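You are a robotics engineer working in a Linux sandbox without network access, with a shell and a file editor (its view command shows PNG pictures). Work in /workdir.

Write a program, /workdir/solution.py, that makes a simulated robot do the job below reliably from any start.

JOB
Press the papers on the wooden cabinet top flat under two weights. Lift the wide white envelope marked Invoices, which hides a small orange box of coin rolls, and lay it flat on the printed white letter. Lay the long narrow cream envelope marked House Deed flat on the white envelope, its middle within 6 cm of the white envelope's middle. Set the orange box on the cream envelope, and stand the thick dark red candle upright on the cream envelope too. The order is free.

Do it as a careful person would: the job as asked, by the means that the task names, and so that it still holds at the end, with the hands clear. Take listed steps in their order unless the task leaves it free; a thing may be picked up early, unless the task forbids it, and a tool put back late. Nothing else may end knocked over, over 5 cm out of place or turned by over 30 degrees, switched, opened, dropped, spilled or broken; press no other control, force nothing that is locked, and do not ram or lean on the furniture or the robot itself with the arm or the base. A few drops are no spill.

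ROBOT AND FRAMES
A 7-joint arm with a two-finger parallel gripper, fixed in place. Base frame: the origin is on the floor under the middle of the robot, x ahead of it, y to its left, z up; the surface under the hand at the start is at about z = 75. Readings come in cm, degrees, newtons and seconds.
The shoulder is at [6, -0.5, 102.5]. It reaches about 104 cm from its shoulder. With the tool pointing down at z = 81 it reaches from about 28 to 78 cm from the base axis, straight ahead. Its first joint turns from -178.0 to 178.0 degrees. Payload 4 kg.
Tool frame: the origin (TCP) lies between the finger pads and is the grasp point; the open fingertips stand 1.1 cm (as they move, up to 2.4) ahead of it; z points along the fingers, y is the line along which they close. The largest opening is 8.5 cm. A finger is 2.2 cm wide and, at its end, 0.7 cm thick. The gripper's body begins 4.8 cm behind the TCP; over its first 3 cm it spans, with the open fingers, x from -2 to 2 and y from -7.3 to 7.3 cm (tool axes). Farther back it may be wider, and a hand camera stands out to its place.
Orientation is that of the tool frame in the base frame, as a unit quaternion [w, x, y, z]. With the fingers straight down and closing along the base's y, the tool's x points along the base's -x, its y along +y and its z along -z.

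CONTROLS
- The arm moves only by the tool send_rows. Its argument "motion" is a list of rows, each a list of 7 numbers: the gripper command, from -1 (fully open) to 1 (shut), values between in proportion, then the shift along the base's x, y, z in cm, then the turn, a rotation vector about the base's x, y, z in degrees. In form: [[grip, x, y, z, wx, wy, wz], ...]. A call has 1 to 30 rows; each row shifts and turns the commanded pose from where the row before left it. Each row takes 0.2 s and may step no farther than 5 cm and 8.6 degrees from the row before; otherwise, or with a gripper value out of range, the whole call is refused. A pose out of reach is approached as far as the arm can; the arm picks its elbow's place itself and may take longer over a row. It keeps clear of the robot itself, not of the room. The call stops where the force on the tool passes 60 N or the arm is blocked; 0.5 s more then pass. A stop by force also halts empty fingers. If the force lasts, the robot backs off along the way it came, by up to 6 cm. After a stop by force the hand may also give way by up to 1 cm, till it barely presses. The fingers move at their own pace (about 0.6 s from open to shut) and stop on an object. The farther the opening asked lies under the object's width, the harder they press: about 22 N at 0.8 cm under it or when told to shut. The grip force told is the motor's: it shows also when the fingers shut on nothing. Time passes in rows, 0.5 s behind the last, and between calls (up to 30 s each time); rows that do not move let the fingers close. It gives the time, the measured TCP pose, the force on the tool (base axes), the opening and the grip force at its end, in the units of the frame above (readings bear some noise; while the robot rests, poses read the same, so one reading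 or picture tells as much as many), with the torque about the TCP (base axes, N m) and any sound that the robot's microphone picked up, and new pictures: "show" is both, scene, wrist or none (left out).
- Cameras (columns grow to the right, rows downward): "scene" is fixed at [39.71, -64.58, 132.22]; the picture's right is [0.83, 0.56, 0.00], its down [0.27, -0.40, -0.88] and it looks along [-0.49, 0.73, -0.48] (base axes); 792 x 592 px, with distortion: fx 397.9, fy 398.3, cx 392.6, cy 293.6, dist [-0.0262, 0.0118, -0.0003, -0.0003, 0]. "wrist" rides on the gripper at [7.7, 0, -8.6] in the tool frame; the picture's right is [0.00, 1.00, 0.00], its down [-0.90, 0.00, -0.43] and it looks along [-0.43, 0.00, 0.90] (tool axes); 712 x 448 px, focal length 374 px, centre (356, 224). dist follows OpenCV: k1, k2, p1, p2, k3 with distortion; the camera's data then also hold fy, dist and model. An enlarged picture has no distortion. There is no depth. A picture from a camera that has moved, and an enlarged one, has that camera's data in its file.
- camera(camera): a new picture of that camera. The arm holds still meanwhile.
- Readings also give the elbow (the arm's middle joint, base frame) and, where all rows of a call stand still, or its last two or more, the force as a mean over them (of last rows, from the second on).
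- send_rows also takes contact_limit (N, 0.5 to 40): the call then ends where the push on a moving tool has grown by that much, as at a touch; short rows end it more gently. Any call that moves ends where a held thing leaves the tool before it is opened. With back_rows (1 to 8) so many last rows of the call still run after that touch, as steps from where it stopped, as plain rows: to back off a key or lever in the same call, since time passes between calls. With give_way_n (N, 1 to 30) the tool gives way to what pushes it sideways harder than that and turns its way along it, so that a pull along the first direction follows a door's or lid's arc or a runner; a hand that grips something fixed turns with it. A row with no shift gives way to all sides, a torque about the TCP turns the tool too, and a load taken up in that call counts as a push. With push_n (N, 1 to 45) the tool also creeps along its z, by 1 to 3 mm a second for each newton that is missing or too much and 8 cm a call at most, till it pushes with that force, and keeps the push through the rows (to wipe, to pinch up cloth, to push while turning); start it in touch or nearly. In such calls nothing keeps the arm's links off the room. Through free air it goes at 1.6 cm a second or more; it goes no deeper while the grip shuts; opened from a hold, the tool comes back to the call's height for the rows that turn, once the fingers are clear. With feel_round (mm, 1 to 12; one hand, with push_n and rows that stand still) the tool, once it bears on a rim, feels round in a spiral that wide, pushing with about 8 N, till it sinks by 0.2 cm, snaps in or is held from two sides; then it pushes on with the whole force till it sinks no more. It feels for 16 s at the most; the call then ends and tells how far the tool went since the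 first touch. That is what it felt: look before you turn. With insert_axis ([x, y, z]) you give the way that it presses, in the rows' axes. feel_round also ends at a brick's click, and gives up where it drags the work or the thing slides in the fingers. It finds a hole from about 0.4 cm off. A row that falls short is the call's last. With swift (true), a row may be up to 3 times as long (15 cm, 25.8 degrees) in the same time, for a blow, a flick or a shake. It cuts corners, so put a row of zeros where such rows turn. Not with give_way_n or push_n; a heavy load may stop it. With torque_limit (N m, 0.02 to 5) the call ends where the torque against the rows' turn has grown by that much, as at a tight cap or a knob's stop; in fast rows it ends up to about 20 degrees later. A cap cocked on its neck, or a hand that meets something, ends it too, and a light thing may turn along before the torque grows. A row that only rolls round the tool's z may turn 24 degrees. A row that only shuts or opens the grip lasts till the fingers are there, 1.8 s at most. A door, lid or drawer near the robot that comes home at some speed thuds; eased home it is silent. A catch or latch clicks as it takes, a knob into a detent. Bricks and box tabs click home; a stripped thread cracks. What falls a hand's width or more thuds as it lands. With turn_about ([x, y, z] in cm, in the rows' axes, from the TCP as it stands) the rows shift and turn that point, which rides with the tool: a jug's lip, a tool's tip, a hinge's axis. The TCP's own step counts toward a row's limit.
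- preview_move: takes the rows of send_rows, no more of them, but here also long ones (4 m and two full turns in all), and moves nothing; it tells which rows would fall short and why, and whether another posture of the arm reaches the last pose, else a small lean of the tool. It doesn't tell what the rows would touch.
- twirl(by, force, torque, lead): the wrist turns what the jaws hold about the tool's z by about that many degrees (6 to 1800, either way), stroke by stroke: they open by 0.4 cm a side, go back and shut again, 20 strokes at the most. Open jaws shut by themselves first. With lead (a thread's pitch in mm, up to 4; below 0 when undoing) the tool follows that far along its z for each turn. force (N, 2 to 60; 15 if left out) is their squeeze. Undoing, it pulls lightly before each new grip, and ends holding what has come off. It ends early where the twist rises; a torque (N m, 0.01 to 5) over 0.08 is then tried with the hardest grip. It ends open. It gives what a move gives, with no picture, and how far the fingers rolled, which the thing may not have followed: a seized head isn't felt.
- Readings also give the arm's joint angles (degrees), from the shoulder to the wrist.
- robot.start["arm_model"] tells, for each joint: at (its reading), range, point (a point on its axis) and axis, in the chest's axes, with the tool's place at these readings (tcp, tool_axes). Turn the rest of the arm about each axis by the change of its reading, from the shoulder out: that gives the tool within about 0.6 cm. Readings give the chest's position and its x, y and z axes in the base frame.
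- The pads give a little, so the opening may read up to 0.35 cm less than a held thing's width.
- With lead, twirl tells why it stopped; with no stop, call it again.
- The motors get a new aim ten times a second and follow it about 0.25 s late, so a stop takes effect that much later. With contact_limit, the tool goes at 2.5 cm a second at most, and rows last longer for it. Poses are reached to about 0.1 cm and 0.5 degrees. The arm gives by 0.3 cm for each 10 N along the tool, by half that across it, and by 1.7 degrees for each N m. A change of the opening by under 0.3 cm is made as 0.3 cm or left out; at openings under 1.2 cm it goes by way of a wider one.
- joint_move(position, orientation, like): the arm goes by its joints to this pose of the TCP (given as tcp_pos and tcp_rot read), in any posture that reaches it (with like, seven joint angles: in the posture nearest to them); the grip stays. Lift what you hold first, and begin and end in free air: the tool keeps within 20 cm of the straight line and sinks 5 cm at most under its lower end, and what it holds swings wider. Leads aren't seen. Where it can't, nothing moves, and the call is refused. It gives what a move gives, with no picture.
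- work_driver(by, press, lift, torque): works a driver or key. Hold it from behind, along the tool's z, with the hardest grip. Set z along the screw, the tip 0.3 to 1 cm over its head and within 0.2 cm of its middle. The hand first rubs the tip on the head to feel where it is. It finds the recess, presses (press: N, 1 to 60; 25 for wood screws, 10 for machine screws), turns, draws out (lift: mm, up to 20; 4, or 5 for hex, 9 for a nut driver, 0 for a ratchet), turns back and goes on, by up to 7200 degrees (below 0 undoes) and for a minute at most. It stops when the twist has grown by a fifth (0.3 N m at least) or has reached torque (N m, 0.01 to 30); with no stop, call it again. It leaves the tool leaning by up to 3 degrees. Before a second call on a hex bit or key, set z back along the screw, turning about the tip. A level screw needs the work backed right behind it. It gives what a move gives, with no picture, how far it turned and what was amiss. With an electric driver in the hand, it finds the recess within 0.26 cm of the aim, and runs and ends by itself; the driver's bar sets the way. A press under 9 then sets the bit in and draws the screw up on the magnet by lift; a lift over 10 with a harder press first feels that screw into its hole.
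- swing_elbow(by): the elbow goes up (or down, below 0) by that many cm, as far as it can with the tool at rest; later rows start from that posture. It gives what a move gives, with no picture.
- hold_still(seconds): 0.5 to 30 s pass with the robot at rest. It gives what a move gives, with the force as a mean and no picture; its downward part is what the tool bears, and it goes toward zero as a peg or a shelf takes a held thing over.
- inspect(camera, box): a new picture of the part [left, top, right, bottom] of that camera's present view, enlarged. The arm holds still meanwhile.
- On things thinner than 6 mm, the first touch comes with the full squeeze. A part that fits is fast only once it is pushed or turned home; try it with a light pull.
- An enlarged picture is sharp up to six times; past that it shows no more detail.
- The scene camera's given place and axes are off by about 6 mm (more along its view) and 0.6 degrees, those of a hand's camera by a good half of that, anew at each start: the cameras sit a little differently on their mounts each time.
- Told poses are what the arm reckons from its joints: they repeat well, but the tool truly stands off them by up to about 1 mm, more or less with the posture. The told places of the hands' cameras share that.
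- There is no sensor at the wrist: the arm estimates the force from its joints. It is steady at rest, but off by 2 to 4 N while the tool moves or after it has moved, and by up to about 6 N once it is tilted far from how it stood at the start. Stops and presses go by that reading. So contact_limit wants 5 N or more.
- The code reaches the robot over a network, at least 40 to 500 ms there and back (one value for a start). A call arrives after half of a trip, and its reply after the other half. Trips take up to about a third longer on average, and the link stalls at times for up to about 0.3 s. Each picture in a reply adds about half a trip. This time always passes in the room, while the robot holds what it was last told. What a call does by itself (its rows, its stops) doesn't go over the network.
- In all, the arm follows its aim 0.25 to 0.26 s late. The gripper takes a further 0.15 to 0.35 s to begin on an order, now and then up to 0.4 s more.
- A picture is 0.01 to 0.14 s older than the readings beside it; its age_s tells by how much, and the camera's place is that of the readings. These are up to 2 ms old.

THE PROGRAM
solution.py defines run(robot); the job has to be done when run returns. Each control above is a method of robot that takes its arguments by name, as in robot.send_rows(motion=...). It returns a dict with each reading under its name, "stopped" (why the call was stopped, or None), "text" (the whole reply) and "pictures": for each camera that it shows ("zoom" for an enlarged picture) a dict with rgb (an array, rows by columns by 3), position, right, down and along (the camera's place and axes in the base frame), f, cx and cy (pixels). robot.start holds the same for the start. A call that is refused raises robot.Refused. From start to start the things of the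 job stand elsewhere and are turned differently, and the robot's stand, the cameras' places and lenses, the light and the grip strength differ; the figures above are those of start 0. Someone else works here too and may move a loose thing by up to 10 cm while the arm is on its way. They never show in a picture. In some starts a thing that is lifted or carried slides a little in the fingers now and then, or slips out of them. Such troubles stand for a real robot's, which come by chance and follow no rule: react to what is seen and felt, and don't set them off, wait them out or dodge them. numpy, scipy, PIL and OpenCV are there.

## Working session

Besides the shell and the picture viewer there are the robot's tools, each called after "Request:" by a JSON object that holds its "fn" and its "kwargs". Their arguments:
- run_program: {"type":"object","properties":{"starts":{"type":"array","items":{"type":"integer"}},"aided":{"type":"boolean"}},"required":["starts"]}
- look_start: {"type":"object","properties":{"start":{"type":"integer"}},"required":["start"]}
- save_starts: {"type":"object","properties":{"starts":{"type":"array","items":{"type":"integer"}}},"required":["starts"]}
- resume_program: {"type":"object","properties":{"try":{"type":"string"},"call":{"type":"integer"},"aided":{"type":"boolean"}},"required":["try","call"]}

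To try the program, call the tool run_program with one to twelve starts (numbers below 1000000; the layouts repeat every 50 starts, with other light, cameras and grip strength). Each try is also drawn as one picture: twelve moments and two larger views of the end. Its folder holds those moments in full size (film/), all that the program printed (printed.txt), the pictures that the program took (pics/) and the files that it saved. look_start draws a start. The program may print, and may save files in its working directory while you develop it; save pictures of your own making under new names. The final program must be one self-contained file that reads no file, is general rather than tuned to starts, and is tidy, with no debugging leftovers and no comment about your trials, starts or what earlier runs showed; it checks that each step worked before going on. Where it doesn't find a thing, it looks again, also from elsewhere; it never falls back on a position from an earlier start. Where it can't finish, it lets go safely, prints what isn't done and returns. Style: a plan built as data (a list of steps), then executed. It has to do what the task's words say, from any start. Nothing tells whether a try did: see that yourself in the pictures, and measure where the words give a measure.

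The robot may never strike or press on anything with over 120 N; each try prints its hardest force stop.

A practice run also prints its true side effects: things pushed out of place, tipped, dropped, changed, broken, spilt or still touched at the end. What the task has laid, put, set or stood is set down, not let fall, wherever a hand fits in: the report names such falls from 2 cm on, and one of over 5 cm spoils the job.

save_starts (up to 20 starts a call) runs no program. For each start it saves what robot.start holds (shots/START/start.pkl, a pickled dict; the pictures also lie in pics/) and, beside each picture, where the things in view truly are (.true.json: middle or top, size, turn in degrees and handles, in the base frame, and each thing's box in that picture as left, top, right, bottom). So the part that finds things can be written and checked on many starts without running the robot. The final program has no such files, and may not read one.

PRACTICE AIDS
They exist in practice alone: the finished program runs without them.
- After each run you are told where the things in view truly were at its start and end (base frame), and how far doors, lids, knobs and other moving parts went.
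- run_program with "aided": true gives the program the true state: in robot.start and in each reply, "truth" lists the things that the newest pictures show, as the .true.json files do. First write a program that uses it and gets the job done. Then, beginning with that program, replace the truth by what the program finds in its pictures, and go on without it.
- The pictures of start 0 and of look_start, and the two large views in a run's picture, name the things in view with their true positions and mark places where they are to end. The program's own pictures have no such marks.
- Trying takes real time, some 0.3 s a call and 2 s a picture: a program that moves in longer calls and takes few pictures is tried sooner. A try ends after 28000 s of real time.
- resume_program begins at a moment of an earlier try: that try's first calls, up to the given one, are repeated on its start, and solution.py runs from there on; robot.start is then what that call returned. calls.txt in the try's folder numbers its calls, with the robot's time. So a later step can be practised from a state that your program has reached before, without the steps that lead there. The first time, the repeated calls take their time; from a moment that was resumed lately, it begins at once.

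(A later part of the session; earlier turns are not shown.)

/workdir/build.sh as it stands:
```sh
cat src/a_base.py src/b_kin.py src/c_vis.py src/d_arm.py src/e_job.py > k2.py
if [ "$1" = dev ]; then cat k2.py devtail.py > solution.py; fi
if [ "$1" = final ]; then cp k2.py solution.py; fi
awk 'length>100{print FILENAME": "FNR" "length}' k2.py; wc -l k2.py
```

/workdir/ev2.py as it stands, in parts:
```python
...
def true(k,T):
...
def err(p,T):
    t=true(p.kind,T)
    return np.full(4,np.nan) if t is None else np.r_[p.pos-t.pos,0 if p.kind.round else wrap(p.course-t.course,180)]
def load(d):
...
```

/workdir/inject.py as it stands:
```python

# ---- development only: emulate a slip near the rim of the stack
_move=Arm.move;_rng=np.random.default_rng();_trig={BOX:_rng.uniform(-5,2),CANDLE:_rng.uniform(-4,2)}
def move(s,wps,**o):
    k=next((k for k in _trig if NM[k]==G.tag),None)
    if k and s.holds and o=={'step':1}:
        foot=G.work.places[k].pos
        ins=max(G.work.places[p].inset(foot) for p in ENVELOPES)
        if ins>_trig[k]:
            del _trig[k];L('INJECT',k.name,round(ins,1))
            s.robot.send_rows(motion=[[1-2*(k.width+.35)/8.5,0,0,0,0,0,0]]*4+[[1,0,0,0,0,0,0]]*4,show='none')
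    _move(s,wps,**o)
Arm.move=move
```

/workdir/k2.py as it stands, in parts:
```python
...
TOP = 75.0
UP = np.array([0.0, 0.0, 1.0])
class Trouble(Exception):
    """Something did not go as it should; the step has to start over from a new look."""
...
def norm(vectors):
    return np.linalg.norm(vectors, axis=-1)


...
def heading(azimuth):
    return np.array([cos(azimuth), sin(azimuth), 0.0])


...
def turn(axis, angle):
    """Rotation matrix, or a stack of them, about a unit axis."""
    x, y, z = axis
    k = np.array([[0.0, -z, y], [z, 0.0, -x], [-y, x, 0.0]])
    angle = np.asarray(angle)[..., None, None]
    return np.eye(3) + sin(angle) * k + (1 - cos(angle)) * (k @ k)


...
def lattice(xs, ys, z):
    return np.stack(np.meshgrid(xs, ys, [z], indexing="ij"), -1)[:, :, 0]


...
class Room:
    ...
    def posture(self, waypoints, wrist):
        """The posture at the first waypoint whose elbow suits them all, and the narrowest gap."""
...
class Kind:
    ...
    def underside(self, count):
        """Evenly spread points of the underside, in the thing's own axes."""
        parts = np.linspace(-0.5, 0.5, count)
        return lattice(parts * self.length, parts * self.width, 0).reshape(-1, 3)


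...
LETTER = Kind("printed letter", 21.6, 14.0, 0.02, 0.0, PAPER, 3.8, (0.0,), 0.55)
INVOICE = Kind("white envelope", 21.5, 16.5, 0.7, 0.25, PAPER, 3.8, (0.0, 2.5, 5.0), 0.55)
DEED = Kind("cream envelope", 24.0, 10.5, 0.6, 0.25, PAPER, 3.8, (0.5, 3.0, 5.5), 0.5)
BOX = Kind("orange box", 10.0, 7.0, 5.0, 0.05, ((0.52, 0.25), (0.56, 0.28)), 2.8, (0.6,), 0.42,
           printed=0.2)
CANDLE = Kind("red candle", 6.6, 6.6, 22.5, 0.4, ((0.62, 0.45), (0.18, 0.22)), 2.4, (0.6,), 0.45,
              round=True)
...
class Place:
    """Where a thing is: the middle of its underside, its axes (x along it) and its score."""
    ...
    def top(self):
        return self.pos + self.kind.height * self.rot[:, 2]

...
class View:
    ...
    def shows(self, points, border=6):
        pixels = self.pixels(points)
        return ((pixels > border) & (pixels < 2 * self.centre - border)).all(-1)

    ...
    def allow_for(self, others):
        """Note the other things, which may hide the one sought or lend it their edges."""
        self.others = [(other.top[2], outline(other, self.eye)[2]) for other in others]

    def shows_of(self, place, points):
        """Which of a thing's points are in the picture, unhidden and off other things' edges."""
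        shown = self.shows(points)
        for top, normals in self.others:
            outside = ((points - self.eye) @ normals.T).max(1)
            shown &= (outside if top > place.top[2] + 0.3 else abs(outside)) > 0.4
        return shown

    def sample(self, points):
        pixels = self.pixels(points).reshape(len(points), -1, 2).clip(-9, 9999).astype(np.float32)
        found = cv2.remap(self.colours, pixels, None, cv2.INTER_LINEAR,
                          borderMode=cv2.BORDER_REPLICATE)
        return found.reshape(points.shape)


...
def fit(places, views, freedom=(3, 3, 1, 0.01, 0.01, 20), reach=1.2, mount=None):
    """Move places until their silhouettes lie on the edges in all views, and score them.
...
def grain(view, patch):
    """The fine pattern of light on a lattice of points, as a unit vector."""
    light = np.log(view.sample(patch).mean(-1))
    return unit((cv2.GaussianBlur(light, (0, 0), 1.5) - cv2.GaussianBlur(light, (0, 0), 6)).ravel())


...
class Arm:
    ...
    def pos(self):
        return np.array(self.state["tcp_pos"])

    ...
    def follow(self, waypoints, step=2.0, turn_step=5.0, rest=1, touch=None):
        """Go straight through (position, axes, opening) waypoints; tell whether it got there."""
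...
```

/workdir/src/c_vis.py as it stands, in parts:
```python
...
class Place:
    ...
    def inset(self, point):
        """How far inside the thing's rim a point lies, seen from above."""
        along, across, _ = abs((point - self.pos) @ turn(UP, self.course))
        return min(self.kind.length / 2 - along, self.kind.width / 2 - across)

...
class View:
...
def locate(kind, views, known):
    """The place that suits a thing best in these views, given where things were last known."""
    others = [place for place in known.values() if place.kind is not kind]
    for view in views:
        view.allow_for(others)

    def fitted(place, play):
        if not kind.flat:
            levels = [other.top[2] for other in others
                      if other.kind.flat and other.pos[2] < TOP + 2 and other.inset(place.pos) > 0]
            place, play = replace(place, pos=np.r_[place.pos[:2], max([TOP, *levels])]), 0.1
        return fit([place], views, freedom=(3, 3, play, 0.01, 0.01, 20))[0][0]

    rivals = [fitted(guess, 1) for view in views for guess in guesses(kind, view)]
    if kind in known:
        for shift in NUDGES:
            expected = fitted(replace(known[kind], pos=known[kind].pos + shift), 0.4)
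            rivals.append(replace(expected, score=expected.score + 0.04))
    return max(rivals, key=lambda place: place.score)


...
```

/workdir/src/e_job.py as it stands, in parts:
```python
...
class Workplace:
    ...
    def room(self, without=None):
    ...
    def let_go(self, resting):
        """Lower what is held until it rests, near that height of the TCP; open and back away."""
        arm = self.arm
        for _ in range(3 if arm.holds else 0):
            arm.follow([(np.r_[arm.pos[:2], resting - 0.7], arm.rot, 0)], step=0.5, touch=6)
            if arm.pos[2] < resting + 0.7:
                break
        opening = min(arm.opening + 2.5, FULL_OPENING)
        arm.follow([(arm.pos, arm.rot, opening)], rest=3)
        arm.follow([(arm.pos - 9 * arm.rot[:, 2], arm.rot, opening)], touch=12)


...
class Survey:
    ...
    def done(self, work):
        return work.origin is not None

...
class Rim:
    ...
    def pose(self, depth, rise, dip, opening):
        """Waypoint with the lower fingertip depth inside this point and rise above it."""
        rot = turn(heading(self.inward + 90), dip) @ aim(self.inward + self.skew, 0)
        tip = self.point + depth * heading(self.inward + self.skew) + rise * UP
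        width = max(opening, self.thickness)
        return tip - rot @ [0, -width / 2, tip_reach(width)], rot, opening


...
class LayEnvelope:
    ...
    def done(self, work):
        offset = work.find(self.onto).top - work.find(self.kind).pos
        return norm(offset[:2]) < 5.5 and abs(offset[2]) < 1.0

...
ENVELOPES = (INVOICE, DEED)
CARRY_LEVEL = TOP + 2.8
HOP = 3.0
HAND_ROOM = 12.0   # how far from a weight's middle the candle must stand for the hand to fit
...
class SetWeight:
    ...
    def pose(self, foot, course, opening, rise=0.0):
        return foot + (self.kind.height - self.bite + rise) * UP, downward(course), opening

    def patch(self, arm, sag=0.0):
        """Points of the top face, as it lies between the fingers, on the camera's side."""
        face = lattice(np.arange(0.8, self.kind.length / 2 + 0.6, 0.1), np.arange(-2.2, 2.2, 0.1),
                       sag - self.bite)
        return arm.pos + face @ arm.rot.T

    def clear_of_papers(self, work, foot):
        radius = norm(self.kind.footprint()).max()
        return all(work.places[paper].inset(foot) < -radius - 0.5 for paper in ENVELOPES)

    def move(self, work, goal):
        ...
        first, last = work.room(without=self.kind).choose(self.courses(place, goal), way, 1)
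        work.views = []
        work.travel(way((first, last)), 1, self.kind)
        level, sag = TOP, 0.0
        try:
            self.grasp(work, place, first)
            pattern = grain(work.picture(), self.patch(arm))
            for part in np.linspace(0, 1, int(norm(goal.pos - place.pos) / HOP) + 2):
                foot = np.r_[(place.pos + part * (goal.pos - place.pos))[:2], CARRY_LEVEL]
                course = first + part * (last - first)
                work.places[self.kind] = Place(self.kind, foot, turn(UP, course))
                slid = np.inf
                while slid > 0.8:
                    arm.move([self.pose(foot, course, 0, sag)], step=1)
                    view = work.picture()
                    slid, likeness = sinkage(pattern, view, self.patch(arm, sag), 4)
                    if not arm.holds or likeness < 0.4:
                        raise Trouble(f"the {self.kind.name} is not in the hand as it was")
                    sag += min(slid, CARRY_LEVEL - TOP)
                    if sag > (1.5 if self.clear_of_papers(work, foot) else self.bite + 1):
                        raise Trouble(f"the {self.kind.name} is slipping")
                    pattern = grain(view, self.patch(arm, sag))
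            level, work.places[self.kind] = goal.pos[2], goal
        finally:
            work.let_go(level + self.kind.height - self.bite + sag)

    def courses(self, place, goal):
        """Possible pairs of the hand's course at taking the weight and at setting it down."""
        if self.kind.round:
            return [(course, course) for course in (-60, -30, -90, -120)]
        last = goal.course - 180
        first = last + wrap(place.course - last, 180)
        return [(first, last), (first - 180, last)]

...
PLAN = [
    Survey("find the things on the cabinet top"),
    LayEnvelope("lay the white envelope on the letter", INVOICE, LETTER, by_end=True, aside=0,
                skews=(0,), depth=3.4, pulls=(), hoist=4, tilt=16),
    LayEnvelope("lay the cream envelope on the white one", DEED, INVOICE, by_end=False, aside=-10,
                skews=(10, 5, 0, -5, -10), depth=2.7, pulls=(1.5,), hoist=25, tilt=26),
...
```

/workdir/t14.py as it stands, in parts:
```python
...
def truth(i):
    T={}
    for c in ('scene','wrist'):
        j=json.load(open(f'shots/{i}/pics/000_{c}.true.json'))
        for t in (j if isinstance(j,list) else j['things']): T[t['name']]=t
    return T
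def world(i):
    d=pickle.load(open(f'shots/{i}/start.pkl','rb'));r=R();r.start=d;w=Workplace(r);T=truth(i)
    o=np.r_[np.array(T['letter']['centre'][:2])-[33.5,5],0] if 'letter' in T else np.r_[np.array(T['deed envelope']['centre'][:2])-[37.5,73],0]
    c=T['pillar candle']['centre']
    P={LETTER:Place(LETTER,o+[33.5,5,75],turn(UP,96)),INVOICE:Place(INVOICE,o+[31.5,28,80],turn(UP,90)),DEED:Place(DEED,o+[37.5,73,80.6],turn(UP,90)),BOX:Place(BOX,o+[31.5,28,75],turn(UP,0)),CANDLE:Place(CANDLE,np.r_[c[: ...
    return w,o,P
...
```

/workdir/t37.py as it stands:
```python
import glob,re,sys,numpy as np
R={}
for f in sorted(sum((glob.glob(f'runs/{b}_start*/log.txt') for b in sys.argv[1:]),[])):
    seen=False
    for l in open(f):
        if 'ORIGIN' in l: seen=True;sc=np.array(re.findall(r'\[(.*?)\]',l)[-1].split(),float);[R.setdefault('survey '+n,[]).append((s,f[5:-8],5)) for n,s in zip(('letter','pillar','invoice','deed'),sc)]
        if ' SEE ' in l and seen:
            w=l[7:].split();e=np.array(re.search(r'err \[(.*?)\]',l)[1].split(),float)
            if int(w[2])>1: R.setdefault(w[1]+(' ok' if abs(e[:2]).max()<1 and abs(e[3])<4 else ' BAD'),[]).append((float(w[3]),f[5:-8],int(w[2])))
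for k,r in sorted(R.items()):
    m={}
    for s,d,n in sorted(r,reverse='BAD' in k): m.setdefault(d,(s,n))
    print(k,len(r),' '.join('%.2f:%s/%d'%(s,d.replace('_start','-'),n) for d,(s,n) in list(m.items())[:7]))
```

```bash
cd /workdir && cat > t39.py <<'E'
from t14 import *
s=PLAN[4]
opts=[(-60,-60),(-30,-30),(-30,0),(-45,0),(-20,-20),(0,0),(-180,-180),(-150,-180),(-150,-150)]
print(opts)
for i in (0,2,1,6,4):
  for cy,c in (((44.6,28),106),((54.2,27.7),145),((54.2,33),126)):
    w,o,P=world(i);P[CANDLE]=Place(CANDLE,o+[cy[1],cy[0],75],np.eye(3));w.places=P;w.origin=o+[24.8,5,75]
    P[INVOICE]=Place(INVOICE,P[LETTER].top,turn(UP,91));P[DEED]=Place(DEED,P[INVOICE].top,turn(UP,c));P[BOX]=Place(BOX,P[DEED].top-5*heading(c),turn(UP,c))
    goal=P[DEED].top+5.5*heading(c);room=w.room(CANDLE);out=[]
    for cs in opts:
        way=[s.pose(f,k,8.5,r) for f,k in zip((P[CANDLE].pos,goal),cs) for r in (10,0)]
        out.append(room.posture(way,1)[1])
    print(o[:2],cy,np.array(out))
E
python3 t39.py
```

```text
[(-60, -60), (-30, -30), (-30, 0), (-45, 0), (-20, -20), (0, 0), (-180, -180), (-150, -180), (-150, -150)]
[0. 0.] (44.6, 28) [4.7 4.7 4.7 4.7 4.7 4.7 0.5 0.9 0.9]
[0. 0.] (54.2, 27.7) [  6.3   6.3   6.3   6.3   6.3   6.3 -92.3   2.5   2.5]
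[0. 0.] (54.2, 33) [  3.3   3.3   3.3   3.3   3.3   3.3 -96.7   3.1   3.1]
[ 0. -5.] (44.6, 28) [3.9 3.9 3.4 3.4 3.9 3.4 0.  0.  0. ]
[ 0. -5.] (54.2, 27.7) [ 6.1  6.1  6.4  6.4  6.1  6.4 -0.   1.4  1.4]
[ 0. -5.] (54.2, 33) [3.3 3.3 3.2 3.2 3.3 3.2 3.5 3.7 3.7]
[  0. -10.] (44.6, 28) [ 4.   4.   3.4  3.4  4.   3.4 -1.   2.6  2.6]
[  0. -10.] (54.2, 27.7) [5.3 5.3 4.6 4.6 4.7 4.6 0.3 1.2 1.2]
[  0. -10.] (54.2, 33) [3.4 3.4 3.2 3.2 3.4 3.2 3.2 3.4 3.4]
[ 5. -5.] (44.6, 28) [5.8 5.8 4.4 4.4 5.8 4.4 2.9 3.5 3.2]
[ 5. -5.] (54.2, 27.7) [6.  6.  6.1 6.1 6.  6.1 3.8 4.1 4.1]
[ 5. -5.] (54.2, 33) [3.4 3.4 3.2 3.2 3.4 3.2 4.3 3.4 3.4]
[ 15. -10.] (44.6, 28) [5.8 5.8 5.4 5.4 5.8 5.4 5.  3.5 3.2]
[ 15. -10.] (54.2, 27.7) [8.8 8.8 8.5 8.5 8.8 8.5 7.6 5.9 5.5]
[ 15. -10.] (54.2, 33) [3.6 3.6 3.4 3.4 3.6 3.4 3.5 3.6 3.6]
```

```bash
cd /workdir && python3 - <<'E'
p='src/e_job.py';s=open(p).read()
s=s.replace("for course in (-60, -30, -90, -120)]","for course in (0, -30, -60, -90)]")
old=s[s.index("                    if not arm.holds or likeness < 0.4:"):s.index("                    pattern = grain(view, self.patch(arm, sag))")]
new='''                    slid = min(slid, LIFT) if likeness > 0.4 else LIFT
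                    sag += slid
                    bearable = 1.5 if self.clear_of_papers(work, foot) else self.bite + 1
                    if sag > bearable or not arm.holds:
                        raise Trouble(f"the {self.kind.name} is slipping")
'''
s=s.replace(old,new)
s=s.replace("CARRY_LEVEL = TOP + 2.8\n","LIFT = 2.8\n").replace("[:2], CARRY_LEVEL]","[:2], TOP + LIFT]")
s=s.replace('''            arm.follow([(np.r_[arm.pos[:2], resting - 0.7], arm.rot, 0)], step=0.5, touch=6)
            if arm.pos[2] < resting + 0.7:''','''            arm.follow([(np.r_[arm.pos[:2], resting - 3.5], arm.rot, 0)], step=0.5, touch=6)
            if arm.pos[2] < resting + 0.9:''')
open(p,'w').write(s)
E
sh build.sh; sed -i 's/CANDLE:_rng.uniform(-4,2)/CANDLE:_rng.uniform(-2,1)/; s/_trig={BOX:_rng.uniform(-5,2),/_trig={/' inject.py; cat k2.py devtail.py inject.py > solution.py; python3 -c "import solution"; grep -n CARRY_LEVEL k2.py; head -3 inject.py
```

```text
1131 k2.py

# ---- development only: emulate a slip near the rim of the stack
_move=Arm.move;_rng=np.random.default_rng();_trig={CANDLE:_rng.uniform(-2,1)}
```

Request:
{"fn": "run_program", "kwargs": {"starts": [50,52,57,69], "aided": true}}

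```text
start 50: the program ran to its end; ended at 439 s after 238 calls; force stops 0; side effects: none; picture: runs/025_start50/film.png
truly, at the start (base frame, cm): invoice envelope middle [31.5, 28.0, 80.3], turned 0.0 degrees; letter middle [33.5, 5.0, 75.0], its own corners [[27.7, -6.5, 75.0], [41.6, -5.0, 75.0], [39.3, 16.5, 75.0], [25.4, 15.0, 75.0]], 100% lying open; deed envelope middle [37.5, 73.0, 80.9], turned 90.0 degrees; pillar candle middle [30.4, 53.3, 86.2], turned -31.0 degrees; small framed photo middle [52.0, 36.7, 86.2], turned -85.0 degrees; hutch third door middle [42.8, 40.6, 151.0], turned to 0.0 degrees (shut 0.0, open 95.0); black award plaque middle [48.5, 48.9, 86.2], turned -92.0 degrees
truly, at the end (base frame, cm): invoice envelope middle [33.8, 3.5, 75.4], turned 1.0 degrees; letter middle [33.6, 5.0, 75.0], its own corners [[27.8, -6.5, 75.0], [41.7, -4.9, 75.0], [39.3, 16.5, 75.0], [25.4, 15.0, 75.0]], 100% lying open; deed envelope middle [34.3, 4.1, 76.0], turned 143.0 degrees; coin roll box middle [38.2, 1.0, 78.8], turned 53.0 degrees; pillar candle middle [29.5, 8.5, 87.6], turned -32.0 degrees; framed lake photo middle [54.5, 2.8, 88.3], turned -97.0 degrees; pale blue award panel middle [53.1, -12.4, 87.7], turned -100.0 degrees
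truly, parts that move: hutch third door turns from 0 (shut) to 95 (open) degrees: 0 at the start, 0 to 0 on the way, 0 at the end; hutch fourth door turns from 0 (shut) to 95 (open) degrees: 0 at the start, 0 to 0 on the way, 0 at the end; lateral file upper drawer slides from 0 (shut) to 360 (open) mm: 0 at the start, 0 to 0 on the way, 0 at the end; hutch second door turns from 0 (shut) to 95 (open) degrees: 0 at the start, 0 to 0 on the way, 0 at the end
The papers lie stacked under both weights.

start 52: the program ran to its end; ended at 477 s after 253 calls; force stops 0; side effects: none; picture: runs/025_start52/film.png
truly, at the start (base frame, cm): invoice envelope middle [31.5, 23.0, 80.3], turned 0.0 degrees; letter middle [33.5, 0.0, 75.0], its own corners [[27.7, -11.5, 75.0], [41.6, -10.0, 75.0], [39.3, 11.5, 75.0], [25.4, 10.0, 75.0]], 100% lying open; deed envelope middle [37.5, 68.0, 80.9], turned 90.0 degrees; coin roll box middle [31.5, 23.0, 77.5], turned 90.0 degrees; pillar candle middle [28.4, 44.2, 86.2], turned -132.0 degrees; framed lake photo middle [54.5, -2.2, 88.3], turned -97.0 degrees; hutch fourth door middle [42.8, -3.8, 151.0], turned to 0.0 degrees (shut 0.0, open 95.0); pale blue award panel middle [53.1, -17.4, 87.7], turned -100.0 degrees; small framed photo middle [52.0, 31.7, 86.2], turned -85.0 degrees
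truly, at the end (base frame, cm): invoice envelope middle [34.1, -2.7, 75.4], turned 1.0 degrees; letter middle [33.6, 0.2, 75.0], its own corners [[27.8, -11.3, 75.0], [41.7, -9.8, 75.0], [39.4, 11.7, 75.0], [25.4, 10.2, 75.0]], 100% lying open; deed envelope middle [34.7, -2.9, 76.0], turned 119.0 degrees; coin roll box middle [37.1, -7.7, 78.8], turned 29.0 degrees; pillar candle middle [31.3, 3.6, 87.6], turned -132.0 degrees; framed lake photo middle [54.5, -2.2, 88.3], turned -97.0 degrees; pale blue award panel middle [53.1, -17.4, 87.7], turned -100.0 degrees
truly, parts that move: hutch fourth door turns from 0 (shut) to 95 (open) degrees: 0 at the start, 0 to 0 on the way, 0 at the end; hutch third door turns from 0 (shut) to 95 (open) degrees: 0 at the start, 0 to 0 on the way, 0 at the end; lateral file upper drawer slides from 0 (shut) to 360 (open) mm: 0 at the start, 0 to 0 on the way, 0 at the end; hutch second door turns from 0 (shut) to 95 (open) degrees: 0 at the start, 0 to 0 on the way, 0 at the end
While trying to set the orange box on the cream envelope: the orange box is no longer where it was.
The papers lie stacked under both weights.

start 57: the program ran to its end; ended at 433 s after 234 calls; force stops 0; side effects: none; picture: runs/025_start57/film.png
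truly, at the start (base frame, cm): invoice envelope middle [36.5, 23.0, 80.3], turned 0.0 degrees; letter middle [38.5, 0.0, 75.0], its own corners [[32.7, -11.5, 75.0], [46.6, -10.0, 75.0], [44.3, 11.5, 75.0], [30.4, 10.0, 75.0]], 100% lying open; deed envelope middle [42.5, 68.0, 80.9], turned 90.0 degrees; pillar candle middle [32.7, 39.6, 86.2], turned -74.0 degrees; black award plaque middle [53.5, 43.9, 86.2], turned -92.0 degrees; small framed photo middle [57.0, 31.7, 86.2], turned -85.0 degrees; book middle [52.2, 39.8, 78.7], turned -93.0 degrees
truly, at the end (base frame, cm): invoice envelope middle [38.9, -3.0, 75.4], turned 4.0 degrees; letter middle [38.5, 0.1, 75.0], its own corners [[32.6, -11.3, 75.0], [46.5, -9.9, 75.0], [44.3, 11.6, 75.0], [30.4, 10.1, 75.0]], 100% lying open; deed envelope middle [39.9, -3.0, 76.0], turned 122.0 degrees; coin roll box middle [42.5, -7.4, 78.8], turned 32.0 degrees; pillar candle middle [35.8, 5.3, 87.6], turned -77.0 degrees; framed lake photo middle [59.5, -2.2, 88.3], turned -97.0 degrees; small framed photo middle [57.0, 31.7, 86.2], turned -85.0 degrees; pale blue award panel middle [58.1, -17.4, 87.7], turned -100.0 degrees; black award plaque middle [53.5, 43.9, 86.2], turned -92.0 degrees; book middle [52.2, 39.8, 78.7], turned -93.0 degrees
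truly, parts that move: hutch third door turns from 0 (shut) to 95 (open) degrees: 0 at the start, 0 to 0 on the way, 0 at the end; hutch fourth door turns from 0 (shut) to 95 (open) degrees: 0 at the start, 0 to 0 on the way, 0 at the end; lateral file upper drawer slides from 0 (shut) to 360 (open) mm: 0 at the start, 0 to 0 on the way, 0 at the end; hutch second door turns from 0 (shut) to 95 (open) degrees: 0 at the start, 0 to 0 on the way, 0 at the end
Not done: set the orange box on the cream envelope.

start 69: the program ran to its end; ended at 448 s after 243 calls; force stops 0; side effects: none; picture: runs/025_start69/film.png
truly, at the start (base frame, cm): invoice envelope middle [31.5, 18.0, 80.3], turned 0.0 degrees; letter middle [33.5, -5.0, 75.0], its own corners [[27.7, -16.5, 75.0], [41.6, -15.0, 75.0], [39.3, 6.5, 75.0], [25.4, 5.0, 75.0]], 100% lying open; deed envelope middle [37.5, 63.0, 80.9], turned 90.0 degrees; pillar candle middle [27.7, 41.5, 86.2], turned -23.0 degrees; framed lake photo middle [54.5, -7.2, 88.3], turned -97.0 degrees; pale blue award panel middle [53.1, -22.4, 87.7], turned -100.0 degrees; small framed photo middle [52.0, 26.7, 86.2], turned -85.0 degrees; book middle [47.2, 34.8, 78.7], turned -93.0 degrees; black award plaque middle [48.5, 38.9, 86.2], turned -92.0 degrees; book middle [46.9, 35.2, 76.2], turned -93.0 degrees
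truly, at the end (base frame, cm): invoice envelope middle [33.8, -7.4, 75.4], turned 1.0 degrees; letter middle [33.7, -6.7, 75.0], its own corners [[28.2, -18.3, 75.0], [42.0, -16.5, 75.0], [39.3, 4.9, 75.0], [25.5, 3.2, 75.0]], 100% lying open; deed envelope middle [34.1, -7.8, 76.0], turned 120.0 degrees; coin roll box middle [36.6, -12.1, 78.8], turned 30.0 degrees; pillar candle middle [30.5, -0.9, 87.6], turned -24.0 degrees; framed lake photo middle [54.5, -7.2, 88.3], turned -97.0 degrees; pale blue award panel middle [53.1, -22.4, 87.7], turned -100.0 degrees; small framed photo middle [52.0, 26.7, 86.2], turned -85.0 degrees
truly, parts that move: hutch third door turns from 0 (shut) to 95 (open) degrees: 0 at the start, 0 to 0 on the way, 0 at the end; hutch fourth door turns from 0 (shut) to 95 (open) degrees: 0 at the start, 0 to 0 on the way, 0 at the end; lateral file upper drawer slides from 0 (shut) to 360 (open) mm: 0 at the start, 0 to 0 on the way, 0 at the end; hutch second door turns from 0 (shut) to 95 (open) degrees: 0 at the start, 0 to 0 on the way, 0 at the end
The papers lie stacked under both weights.
```

```bash
cd /workdir && for s in 50 52 57 69; do echo == $s; awk '/INJECT/{c=12} c&&c--' runs/025_start$s/log.txt | grep -v -E "MOVED.*(letter|invoice|coin)|SEE|SINK 4 \[-?0\.[01]? +(0\.9|1\.)" | cut -c1-135; done; tail -14 runs/025_start57/log.txt | cut -c1-120; python3 t37.py 025; grep -h "SEE pillar 1" runs/025*/log.txt | cut -c1-80
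```

```text
== 50
 395.6 INJECT red candle 0.8
 400.2 MOVED pillar candle deed envelope [33.8, 5.3, 76.0] [34.3, 4.1, 76.0] 143.0 143.0 tcp [29.36 14.6  97.32]
 400.2 SLID pillar candle [-0.35 -0.08  1.46] [29.9, 14.6, 87.6] 0 6.51
 400.2 SINK 4 [0.6  0.76] true 1.55
 404.9 STOP pillar candle stopped in row 3: the force on the tool changed by as much as was asked; the commanded pose now lies on the r
 405.9 STOP pillar candle stopped in row 2: the force on the tool changed by as much as was asked; the commanded pose now lies on the r
 407.0 STOP pillar candle stopped in row 2: the force on the tool changed by as much as was asked; the commanded pose now lies on the r
== 52
 436.2 INJECT red candle 1.3
 440.7 MOVED pillar candle deed envelope [34.0, -0.4, 76.0] [34.4, -2.0, 76.0] 119.0 120.0 tcp [30.85  9.74 97.51]
 440.7 SLID pillar candle [ 0.07 -0.27  1.71] [30.8, 9.6, 87.6] 1 6.59
 440.7 SINK 4 [1.9  0.86] true 1.35
 447.4 STOP pillar candle stopped in row 6: the force on the tool changed by as much as was asked; the commanded pose now lies on the r
== 57
 384.0 INJECT red candle 1.3
 388.9 MOVED pillar candle deed envelope [38.7, 0.6, 76.0] [39.5, -2.4, 76.0] 121.0 121.0 tcp [35.28 11.06 97.41]
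 388.9 SLID pillar candle [0.33 0.06 1.63] [35.1, 11.1, 87.6] 0 6.51
 388.9 SINK 4 [2.2  0.75] true 1.46
 396.3 STOP pillar candle stopped in row 7: the force on the tool changed by as much as was asked; the commanded pose now lies on the r
== 69
 416.0 INJECT red candle -1.2
 420.3 MOVED pillar candle deed envelope [33.7, -5.7, 76.0] [34.0, -7.2, 76.0] 120.0 121.0 tcp [30.39  7.77 97.21]
 420.3 SLID pillar candle [ 0.15 -0.07  2.63] [30.2, 8.0, 86.3] 2 6.59
 420.3 SINK 4 [2.5  0.66] true 2.81
 425.0 NEAR pillar candle send_rows -0.3 ball 56 [ 16.1  -4.7  11.7 121.1   0.6  63.8 175.3]
 426.5 NEAR pillar candle send_rows -0.3 ball 56 [ 44.   -7.7  42.  121.9   5.5  63.7 175.3]
 392.3 SINK 4 [-0.    0.98] true -0.76
 394.0 SINK 4 [-0.    0.98] true -0.7
 396.3 STOP pillar candle stopped in row 7: the force on the tool changed by as much as was asked; the commanded pose no
 410.5 SEE pillar 2 0.70 err [-0.21  0.12 -0.08  0.  ] at [35.59  5.42 76.22] 123
 416.5 SEE invoice 2 0.80 err [-0.42  2.69 -0.11  0.15] at [38.48 -0.31 74.92] 94
 416.5 SEE deed 3 0.77 err [ -4.28   1.08  -0.61 -27.97] at [35.62 -1.92 75.09] 94
 416.5 SEE invoice 3 0.50 err [-0.27 -0.05 -0.05 -0.26] at [38.63 -3.05 74.97] 94
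 422.6 SEE invoice 4 0.53 err [-0.54  3.07  0.1  -0.15] at [38.36  0.07 75.13] 94
 432.3 SEE invoice 4 0.59 err [-0.24 -0.01 -0.02  0.14] at [38.66 -3.01 75.01] 94
 432.3 SEE invoice 4 0.59 err [-0.27 -0.01  0.03  0.18] at [38.63 -3.01 75.06] 94
 432.3 SEE coin 3 0.60 err [ 0.03 -0.08 -0.52  0.37] at [42.53 -7.48 75.78] 122
 432.3 SEE pillar 4 0.62 err [-0.17  0.1  -0.51  0.  ] at [35.63  5.4  75.79] 134
 432.3 SEE invoice 4 0.78 err [-0.29 -0.01  0.06  0.16] at [38.61 -3.01 75.09] 94
 432.3 END {'invoice': ([38.9, -3.0, 75.4], 0), 'letter': ([38.5, 0.1, 75.0], None), 'deed': ([39.9, -3.0, 76.0], 0), 'p
coin ok 13 0.47:025-50/2 0.50:025-52/2 0.51:025-69/2 0.60:025-57/3
deed BAD 1 0.77:025-57/3
deed ok 33 0.63:025-50/2 0.64:025-69/2 0.67:025-52/2 0.80:025-57/2
invoice BAD 2 0.80:025-57/2
invoice ok 48 0.50:025-57/3 0.82:025-69/2 0.83:025-52/2 0.88:025-50/2
letter ok 4 0.95:025-52/3 0.96:025-50/3 0.98:025-57/2 0.98:025-69/2
pillar ok 12 0.56:025-52/2 0.62:025-57/4 0.63:025-50/2 0.67:025-69/4
survey deed 4 0.63:025-50/5 0.82:025-52/5 0.84:025-69/5 0.90:025-57/5
survey invoice 4 0.88:025-57/5 0.90:025-52/5 0.93:025-50/5 0.93:025-69/5
survey letter 4 0.82:025-52/5 0.83:025-69/5 0.84:025-57/5 0.87:025-50/5
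survey pillar 4 0.66:025-50/5 0.67:025-69/5 0.68:025-52/5 0.74:025-57/5
 366.1 SEE pillar 1 0.78 err [-0.18 -0.03  0.01  0.  ] at [30.22 53.27 75.01] 15
 407.8 SEE pillar 1 0.77 err [-0.09 -0.33 -0.01  0.  ] at [28.31 43.87 74.99] 17
 357.8 SEE pillar 1 0.76 err [-0.21  0.03  0.    0.  ] at [32.49 39.63 75.  ] 17
 389.3 SEE pillar 1 0.76 err [0.   0.02 0.   0.  ] at [27.7  41.52 75.  ] 4
```

```bash
cd /workdir && cat > t40.py <<'E'
# collect true and false fits of the deed on the stack
from ev2 import *
import os,k2
from multiprocessing import Pool
def job(d):
    out=[];done=set();rng=np.random.default_rng(1)
    try: S=load(d)
    except Exception: return out
    for n,s in enumerate(S):
        key=tuple(v[0] for v in s['views'])
        if s['kind'] is not DEED or key in done or len(key)<2: continue
        t=true(DEED,s['truth']);inv=true(INVOICE,s['truth'])
        if t is None or t.pos[2]>76.2 or s['known'][CANDLE].pos[2]>77: continue
        done.add(key);vs=s['mk']();kn=dict(s['known'])
        for v in vs: v.allow_for([p for k,p in kn.items() if k is not DEED])
        f=fit([t],vs,freedom=(3,3,.4,.01,.01,20))[0][0];out.append((d,n,True,f.pos,f.rot,f.score,f.pos[2]-kn[INVOICE].top[2]))
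        sh=np.array([rng.normal()*.7,3,0]);top=kn[INVOICE].top[2]
        for k in (INVOICE,)+((LETTER,) if rng.random()<.5 else ()): kn[k]=Place(k,kn[k].pos+sh,kn[k].rot)
        for v in vs: v.allow_for([p for k,p in kn.items() if k is not DEED])
        for a in (-3,3):
            for b in (-1.2,1.2):
                f=fit([Place(DEED,inv.top+a*heading(inv.course+90)+b*heading(inv.course),inv.rot)],vs,freedom=(3,3,1,.01,.01,20))[0][0];e=err(f,s['truth'])
                if f.score>.45 and (norm(e[:2])>2.5 or abs(e[3])>10): out.append((d,n,False,f.pos,f.rot,f.score,f.pos[2]-top))
    return out
if __name__=='__main__':
    ds=[d for d in sorted(glob.glob('runs/019_start*')+glob.glob('runs/02[1235]_start*')) if os.path.exists(d+'/dev.pkl')]
    R=sum(Pool(2).map(job,ds,1),[]);pickle.dump(R,open('fits.pkl','wb'))
    for ok in (True,False):
        r=np.array([x[5:] for x in R if x[2]==ok]);print(ok,len(r),'score',np.percentile(r[:,0],[0,5,50,95,100]),'dz',np.percentile(r[:,1],[0,1,5,50,95,99,100]))
E
cat > t41.py <<'E'
from ev2 import *
R=pickle.load(open('fits.pkl','rb'));out={True:[],False:[]};cur=None
for d,n,ok,pos,rot,score,dz in R:
    if cur!=d: S=load(d);cur=d;vc={}
    s=S[n];vs=vc.setdefault(n,None) or s['mk']();vc[n]=vs;p=Place(DEED,pos,rot)
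    face=p.top+.9*DEED.underside(20)@rot.T;st=[]
    for v in vs:
        v.allow_for([q for k,q in s['known'].items() if not k.flat]);c=np.log(v.sample(face)[v.shows_of(p,face)])
        if len(c)<30: continue
        c=c[c.mean(1)>np.percentile(c.mean(1),40)];y=c[:,1]-c[:,2];w=c[:,:2].mean(1)-c[:,2]
        st.append((np.subtract(*np.percentile(y,[80,20])),np.subtract(*np.percentile(w,[80,20])),np.subtract(*np.percentile(y,[90,10]))))
    out[ok].append((*np.mean(st,0),score,dz))
np.set_printoptions(precision=3)
for ok,r in out.items():
    r=np.array(r);print(ok,len(r));print(np.percentile(r[:,:3],[0,5,25,50,75,95,100],axis=0).T)
pickle.dump(out,open('stats.pkl','wb'))
E
export OMP_NUM_THREADS=1; time python3 t40.py; python3 t41.py
```

```text
True 205 score [0.47 0.59 0.74 0.81 0.83] dz [-0.13 -0.11 -0.07  0.02  0.13  0.19  0.28]
False 216 score [0.45 0.46 0.52 0.67 0.8 ] dz [-1.01 -0.77 -0.67 -0.39  0.12  0.2   0.29]
True 205
[[0.01  0.011 0.014 0.017 0.037 0.112 0.159]
 [0.015 0.017 0.021 0.024 0.064 0.171 0.247]
 [0.015 0.018 0.022 0.027 0.063 0.141 0.177]]
False 216
[[0.015 0.038 0.078 0.088 0.099 0.136 0.19 ]
 [0.019 0.05  0.082 0.098 0.111 0.172 0.274]
 [0.027 0.086 0.094 0.101 0.111 0.168 0.237]]
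real	0m26.421s
user	0m40.707s
sys	0m1.397s
```

```bash
cd /workdir && cat > t41.py <<'E'
from ev2 import *
R=pickle.load(open('fits.pkl','rb'));out={True:[],False:[]};cur=None;bad=[]
for d,n,ok,pos,rot,score,dz in R:
    if cur!=d: S=load(d);cur=d;vc={}
    s=S[n];vs=vc.setdefault(n,None) or s['mk']();vc[n]=vs;p=Place(DEED,pos,rot)
    face=p.top+.9*DEED.underside(20)@rot.T;st=[]
    around=p.top+lattice(np.arange(-12,12.1,.6),np.arange(-12,12.1,.6),0).reshape(-1,3)
    for v in vs:
        v.allow_for([q for k,q in s['known'].items() if not k.flat]);c=np.log(v.sample(face)[v.shows_of(p,face)])
        if len(c)<30: continue
        a=np.log(v.sample(around)[v.shows(around)]);a=a[a.mean(1)>np.percentile(a.mean(1),90)-.2]
        c=c[c.mean(1)>np.percentile(c.mean(1),30)];y=c[:,1]-c[:,2];ya=a[:,1]-a[:,2]
        st.append([np.percentile(y,q)-np.percentile(ya,r) for q,r in ((10,5),(15,10),(20,10),(20,20),(30,10))])
    out[ok].append((*np.mean(st,0),score,dz))
    if ok and np.mean(st,0)[2]<.05: bad.append((d,n,np.array(st)[:,2]))
np.set_printoptions(precision=3)
for ok,r in out.items():
    r=np.array(r);print(ok,len(r));print(np.percentile(r[:,:5],[0,1,5,25,50,75,95,100],axis=0).T)
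print(bad[:8])
pickle.dump(out,open('stats.pkl','wb'))
E
python3 t41.py
```

```text
True 205
[[0.01  0.023 0.05  0.091 0.104 0.113 0.123 0.14 ]
 [0.01  0.018 0.046 0.084 0.093 0.101 0.115 0.137]
 [0.013 0.026 0.051 0.086 0.096 0.104 0.119 0.157]
 [0.009 0.017 0.038 0.072 0.079 0.088 0.096 0.137]
 [0.02  0.033 0.063 0.09  0.099 0.109 0.122 0.174]]
False 216
[[-0.118 -0.061 -0.027  0.006  0.021  0.037  0.068  0.109]
 [-0.107 -0.06  -0.02   0.003  0.008  0.029  0.049  0.092]
 [-0.07  -0.053 -0.01   0.005  0.011  0.032  0.056  0.094]
 [-0.075 -0.061 -0.034 -0.001  0.001  0.006  0.021  0.087]
 [-0.039 -0.027  0.002  0.009  0.016  0.036  0.059  0.098]]
[('runs/019_start5', 22, array([0.008, 0.017], dtype=float32)), ('runs/019_start9', 22, array([0.036, 0.039], dtype=float32)), ('runs/021_start20', 22, array([0.053, 0.007], dtype=float32)), ('runs/022_start0', 26, array([0.036, 0.001], dtype=float32)), ('runs/022_start3', 30, array([0.024, 0.035], dtype=float32)), ('runs/022_start3', 33, array([0.023, 0.032], dtype=float32)), ('runs/022_start3', 36, array([0.024, 0.031], dtype=float32)), ('runs/022_start3', 39, array([0.024, 0.028], dtype=float32))]
```

```bash
cd /workdir && python3 - <<'E'
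import pickle,numpy as np
np.set_printoptions(precision=2,suppress=True,linewidth=170)
o=pickle.load(open('stats.pkl','rb'));F=np.array(o[False]);T=np.array(o[True])
for lo,hi in ((.45,.5),(.5,.55),(.55,.6),(.6,.65),(.65,1)):
    f=F[(F[:,5]>=lo)&(F[:,5]<hi)];print(lo,len(f),'dz>-.25:',(f[:,6]>-.25).sum(),' dz pct',np.percentile(f[:,6],[0,25,50,75,100]))
print(F[(F[:,5]>.55)&(F[:,6]>-.25)][:,[3,5,6]].T)
E
```

```text
0.45 82 dz>-.25: 29  dz pct [-0.77 -0.54 -0.38 -0.18  0.2 ]
0.5 63 dz>-.25: 17  dz pct [-0.72 -0.47 -0.41 -0.22  0.23]
0.55 40 dz>-.25: 10  dz pct [-1.01 -0.5  -0.39 -0.25  0.29]
0.6 15 dz>-.25: 3  dz pct [-0.59 -0.5  -0.47 -0.29  0.09]
0.65 16 dz>-.25: 3  dz pct [-0.9  -0.59 -0.47 -0.33  0.13]
[[ 0.01  0.   -0.    0.    0.01 -0.    0.01  0.    0.    0.01  0.01  0.   -0.    0.01  0.    0.  ]
 [ 0.65  0.59  0.64  0.57  0.55  0.58  0.57  0.58  0.65  0.58  0.59  0.66  0.6   0.57  0.55  0.69]
 [-0.22  0.01 -0.01 -0.18 -0.24 -0.24 -0.24 -0.04 -0.17  0.04  0.13  0.13  0.09  0.29 -0.1   0.1 ]]
```

```bash
cd /workdir && python3 - <<'E'
p='src/c_vis.py';s=open(p).read()
old=s[s.index("    def fitted(place, play):"):s.index("    rivals = [fitted(guess, 1)")]
new='''    def fitted(place, play):
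        """Fit a place; a weight stands on what is beneath it, and no thing sinks into a paper."""
        beneath = [other.top[2] for other in others if other.pos[2] < TOP + 2
                   and other.kind.flat and other.kind.width > kind.width
                   and other.inset(place.pos) > 0]
        if not kind.flat:
            place, play = replace(place, pos=np.r_[place.pos[:2], max([TOP, *beneath])]), 0.1
        (place,), _ = fit([place], views, freedom=(3, 3, play, 0.01, 0.01, 20))
        sunk = max([place.pos[2], *beneath]) - place.pos[2]
        return replace(place, score=place.score / (1 + (sunk / 0.35) ** 4))

'''
s=s.replace(old,new)
open(p,'w').write(s)
E
sh build.sh dev; cat > t42.py <<'E'
# the sequence invoice -> deed after the two envelopes were pushed by 3 cm (hints stale)
from ev2 import *
import os,k2
from multiprocessing import Pool
G=k2.guesses
def job(d):
    out=[];rng=np.random.default_rng(sum(map(ord,d)));done=set()
    try: S=load(d)
    except Exception: return out
    for s in S:
        key=tuple(v[0] for v in s['views'])
        if s['kind'] is not DEED or key in done or len(key)<2: continue
        t=true(DEED,s['truth'])
        if t is None or t.pos[2]>76.2 or s['known'][CANDLE].pos[2]>77: continue
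        done.add(key);vs=s['mk']();kn=dict(s['known'])
        if norm((kn[DEED].pos-t.pos)[:2])<1.5:
            sh=np.array([rng.normal()*.7,3,0]);R=turn(UP,rng.normal()*3)
            for kk in (INVOICE,DEED)+((LETTER,) if rng.random()<.5 else ()): kn[kk]=Place(kk,kn[kk].pos+sh,R@kn[kk].rot)
        i=kn[INVOICE]=locate(INVOICE,vs,kn);p=locate(DEED,vs,kn)
        out.append((d[5:],s['t'],i.score,err(i,s['truth']),p.score,err(p,s['truth'])))
    return out
if __name__=='__main__':
    ds=[d for d in sorted(glob.glob('runs/02[1235]_start*')) if os.path.exists(d+'/dev.pkl')]
    R=sum(Pool(2).map(job,ds,1),[])
    good=lambda e:norm(e[:2])<1.5 and abs(e[3])<5
    print(len(R),'invoice bad',sum(not good(x[3]) for x in R),'deed bad',sum(not good(x[5]) for x in R),'good but unsure',sum(good(x[5]) and x[4]<.5 for x in R))
    for x in sorted((x for x in R if not good(x[5])),key=lambda x:-x[4])[:8]: print(x[0],round(x[1]),'%.2f'%x[2],x[3],'%.2f'%x[4],x[5])
E
export OMP_NUM_THREADS=1; time python3 t42.py
```

```text
1135 k2.py
162 invoice bad 3 deed bad 4 good but unsure 1
025_start57 416 0.82 [-0.44  3.   -0.05  0.18] 0.48 [-1.16  1.64 -0.17 -0.16]
021_start14 342 0.52 [0.   0.02 0.06 0.25] 0.39 [ 24.79 -15.34  -0.57  64.76]
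021_start14 414 0.59 [ 0.12  0.03 -0.13 -0.27] 0.33 [ 23.88 -18.08   0.28  44.25]
021_start14 418 0.60 [ 0.13  0.   -0.14 -0.34] 0.29 [ 24.14 -20.31   0.    35.1 ]
real	4m12.482s
user	7m52.969s
sys	0m6.887s
```

```bash
cd /workdir && sed -i 's/for course in (0, -30, -60, -90)\]/for course in (-20, -45, -70, -95)]/' src/e_job.py && sh build.sh dev && grep -H "MOVED coin roll box coin roll box" runs/0*/log.txt | awk -F'coin roll box coin roll box' '{print substr($1,6,12),$2}' | cut -c1-110; grep -H -E "MOVED pillar candle pillar" runs/0*/log.txt | cut -c1-140 | head -5; cat > t43.py <<'E'
from t14 import *
import sys
s=PLAN[3]
for i,c in ((0,136),(1,112),(4,100)):
    w,o,P=world(i);P[CANDLE]=Place(CANDLE,o+[30,52,75],np.eye(3));w.places=P;w.origin=o+[24.6,5,75]
    P[INVOICE]=Place(INVOICE,P[LETTER].top,turn(UP,91));P[DEED]=Place(DEED,P[INVOICE].top,turn(UP,c))
    goal=Place(BOX,P[DEED].top-5*heading(c),turn(UP,c));print(o,'rows dx, columns dy -8..10')
    for dx in range(-4,11,2):
        out=[]
        for dy in range(-8,11,2):
            if np.hypot(dx,dy)>10.5: out.append('    .');continue
            place=P[BOX]=Place(BOX,o+[31.5+dx,28+dy,75],turn(UP,0));room=w.room(BOX)
            g=max(room.posture([s.pose(f,k,8.5,r) for f,k in zip((place.pos,goal.pos),cs) for r in (10,0)],1)[1] for cs in s.courses(place,goal))
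            out.append('%5.1f'%g)
        print('%3d'%dx,*out)
E
python3 t43.py
```

```text
1135 k2.py
019_start24/  [46.5, 18.0, 77.5] [52.1, 15.7, 77.5] 90.0 91.0 tcp [46.61 18.19 84.  ]
019_start24/  [52.1, 15.7, 77.5] [54.1, 14.8, 77.5] 91.0 92.0 tcp [46.58 18.25 77.94]
022_start4/l  [46.5, 18.0, 77.5] [46.6, 24.1, 77.5] 90.0 92.0 tcp [46.26 17.87 83.97]
022_start4/l  [46.6, 24.1, 77.5] [46.6, 27.1, 77.5] 92.0 91.0 tcp [46.26 17.82 77.48]
023_start19/  [31.5, 18.0, 77.5] [36.2, 13.7, 77.5] 90.0 90.0 tcp [31.45 17.78 83.92]
023_start4/l  [46.5, 18.0, 77.5] [45.8, 24.7, 77.5] 90.0 90.0 tcp [46.39 17.9  84.  ]
025_start52/  [31.5, 23.0, 77.5] [37.6, 17.7, 77.5] 90.0 90.0 tcp [31.35 22.65 82.96]
[0. 0. 0.] rows dx, columns dy -8..10
 -4   3.5   3.5   3.5   3.5   3.5   3.5   3.5   3.5   3.5     .
 -2   3.5   3.5   3.5   3.5   3.5   3.5   3.5   3.5   3.5   2.6
  0   3.5   3.5   3.5   3.5   3.5   3.5   3.5   3.5   3.5   2.7
  2   3.5   3.5   3.5   3.5   3.5   3.5   3.5   3.5   3.5   3.3
  4   3.5   3.5   3.5   3.5   3.5   3.5   3.5   3.5   3.5     .
  6   1.9   1.9   1.9   1.9   1.9   1.9   1.9   1.9   1.9     .
  8     .  -0.1  -0.1  -0.1  -0.1  -0.1  -0.1  -0.1     .     .
 10     .     .     .  -2.1  -2.1  -2.1     .     .     .     .
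[  0. -10.   0.] rows dx, columns dy -8..10
 -4   0.2   1.9   3.7   4.5   4.5   4.5   4.5   4.5   4.5     .
 -2   3.5   4.5   4.5   4.5   4.5   4.5   4.5   4.5   4.5   2.6
  0   4.5   4.5   4.5   4.5   4.5   4.5   4.5   4.5   4.5   2.7
  2   4.5   4.5   4.5   4.5   4.5   4.5   4.5   4.5   4.5   3.3
  4   3.9   3.9   3.9   3.9   3.9   3.9   3.9   3.9   3.9     .
  6   1.9   1.9   1.9   1.9   1.9   1.9   1.9   1.9   1.9     .
  8     .  -0.1  -0.1  -0.1  -0.1  -0.1  -0.1  -0.1     .     .
 10     .     .     .  -2.1  -2.1  -2.1     .     .     .     .
[ 15. -10.   0.] rows dx, columns dy -8..10
 -4   5.4   5.4   5.4   5.4   5.4   5.4   5.4   5.4   4.8     .
 -2   5.4   5.4   5.4   5.4   5.4   5.4   5.4   5.4   4.6   2.6
  0   5.4   5.4   5.4   5.4   5.4   5.4   5.4   5.4   4.7   2.7
  2   5.4   5.4   5.4   5.4   5.4   5.4   5.4   5.4   5.1   3.3
  4   3.9   3.9   3.9   3.9   3.9   3.9   3.9   3.9   3.9     .
  6   1.9   1.9   1.9   1.9   1.9   1.9   1.9   1.9   1.9     .
  8     .  -0.1  -0.1  -0.1  -0.1  -0.1  -0.1  -0.1     .     .
 10     .     .     .  -2.1  -2.1  -2.1     .     .     .     .
```

```bash
cd /workdir && python3 - <<'E'
from t14 import *
seen={}
for i in range(30):
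    w,o,P=world(i)
    for n,t in truth(i).items():
        if n not in seen and any(k in n for k in ('photo','award','print','book')): seen[n]=1;print(n,np.array(t['centre'])-o,{k:v for k,v in t.items() if k not in('name','centre','box')})
E
```

```text
framed lake photo [54.5  2.8 88.3] {'size': [20.0, 14.6, 26.6], 'yaw': -97.0, 'tilt': 0, 'foot_top_z': [75.0, 101.6]}
pale blue award panel [ 53.1 -12.4  87.7] {'size': [10.0, 12.8, 25.3], 'yaw': -100.0, 'tilt': 0, 'foot_top_z': [75.0, 100.3]}
small framed photo [52.  36.7 86.2] {'size': [8.5, 5.6, 12.3], 'yaw': -85.0, 'tilt': 0, 'foot_top_z': [80.0, 92.3]}
black award plaque [48.5 48.9 86.2] {'size': [15.0, 5.6, 12.3], 'yaw': -92.0, 'tilt': 0, 'foot_top_z': [80.0, 92.3]}
book [47.2 44.8 78.7] {'size': [23.0, 15.0, 2.6], 'yaw': -93.0, 'tilt': 0, 'foot_top_z': [77.4, 80.0]}
framed city print [70.5 45.  93. ] {'size': [72.0, 10.9, 36.1], 'yaw': -90.0, 'tilt': 0, 'foot_top_z': [75.0, 111.1]}
```

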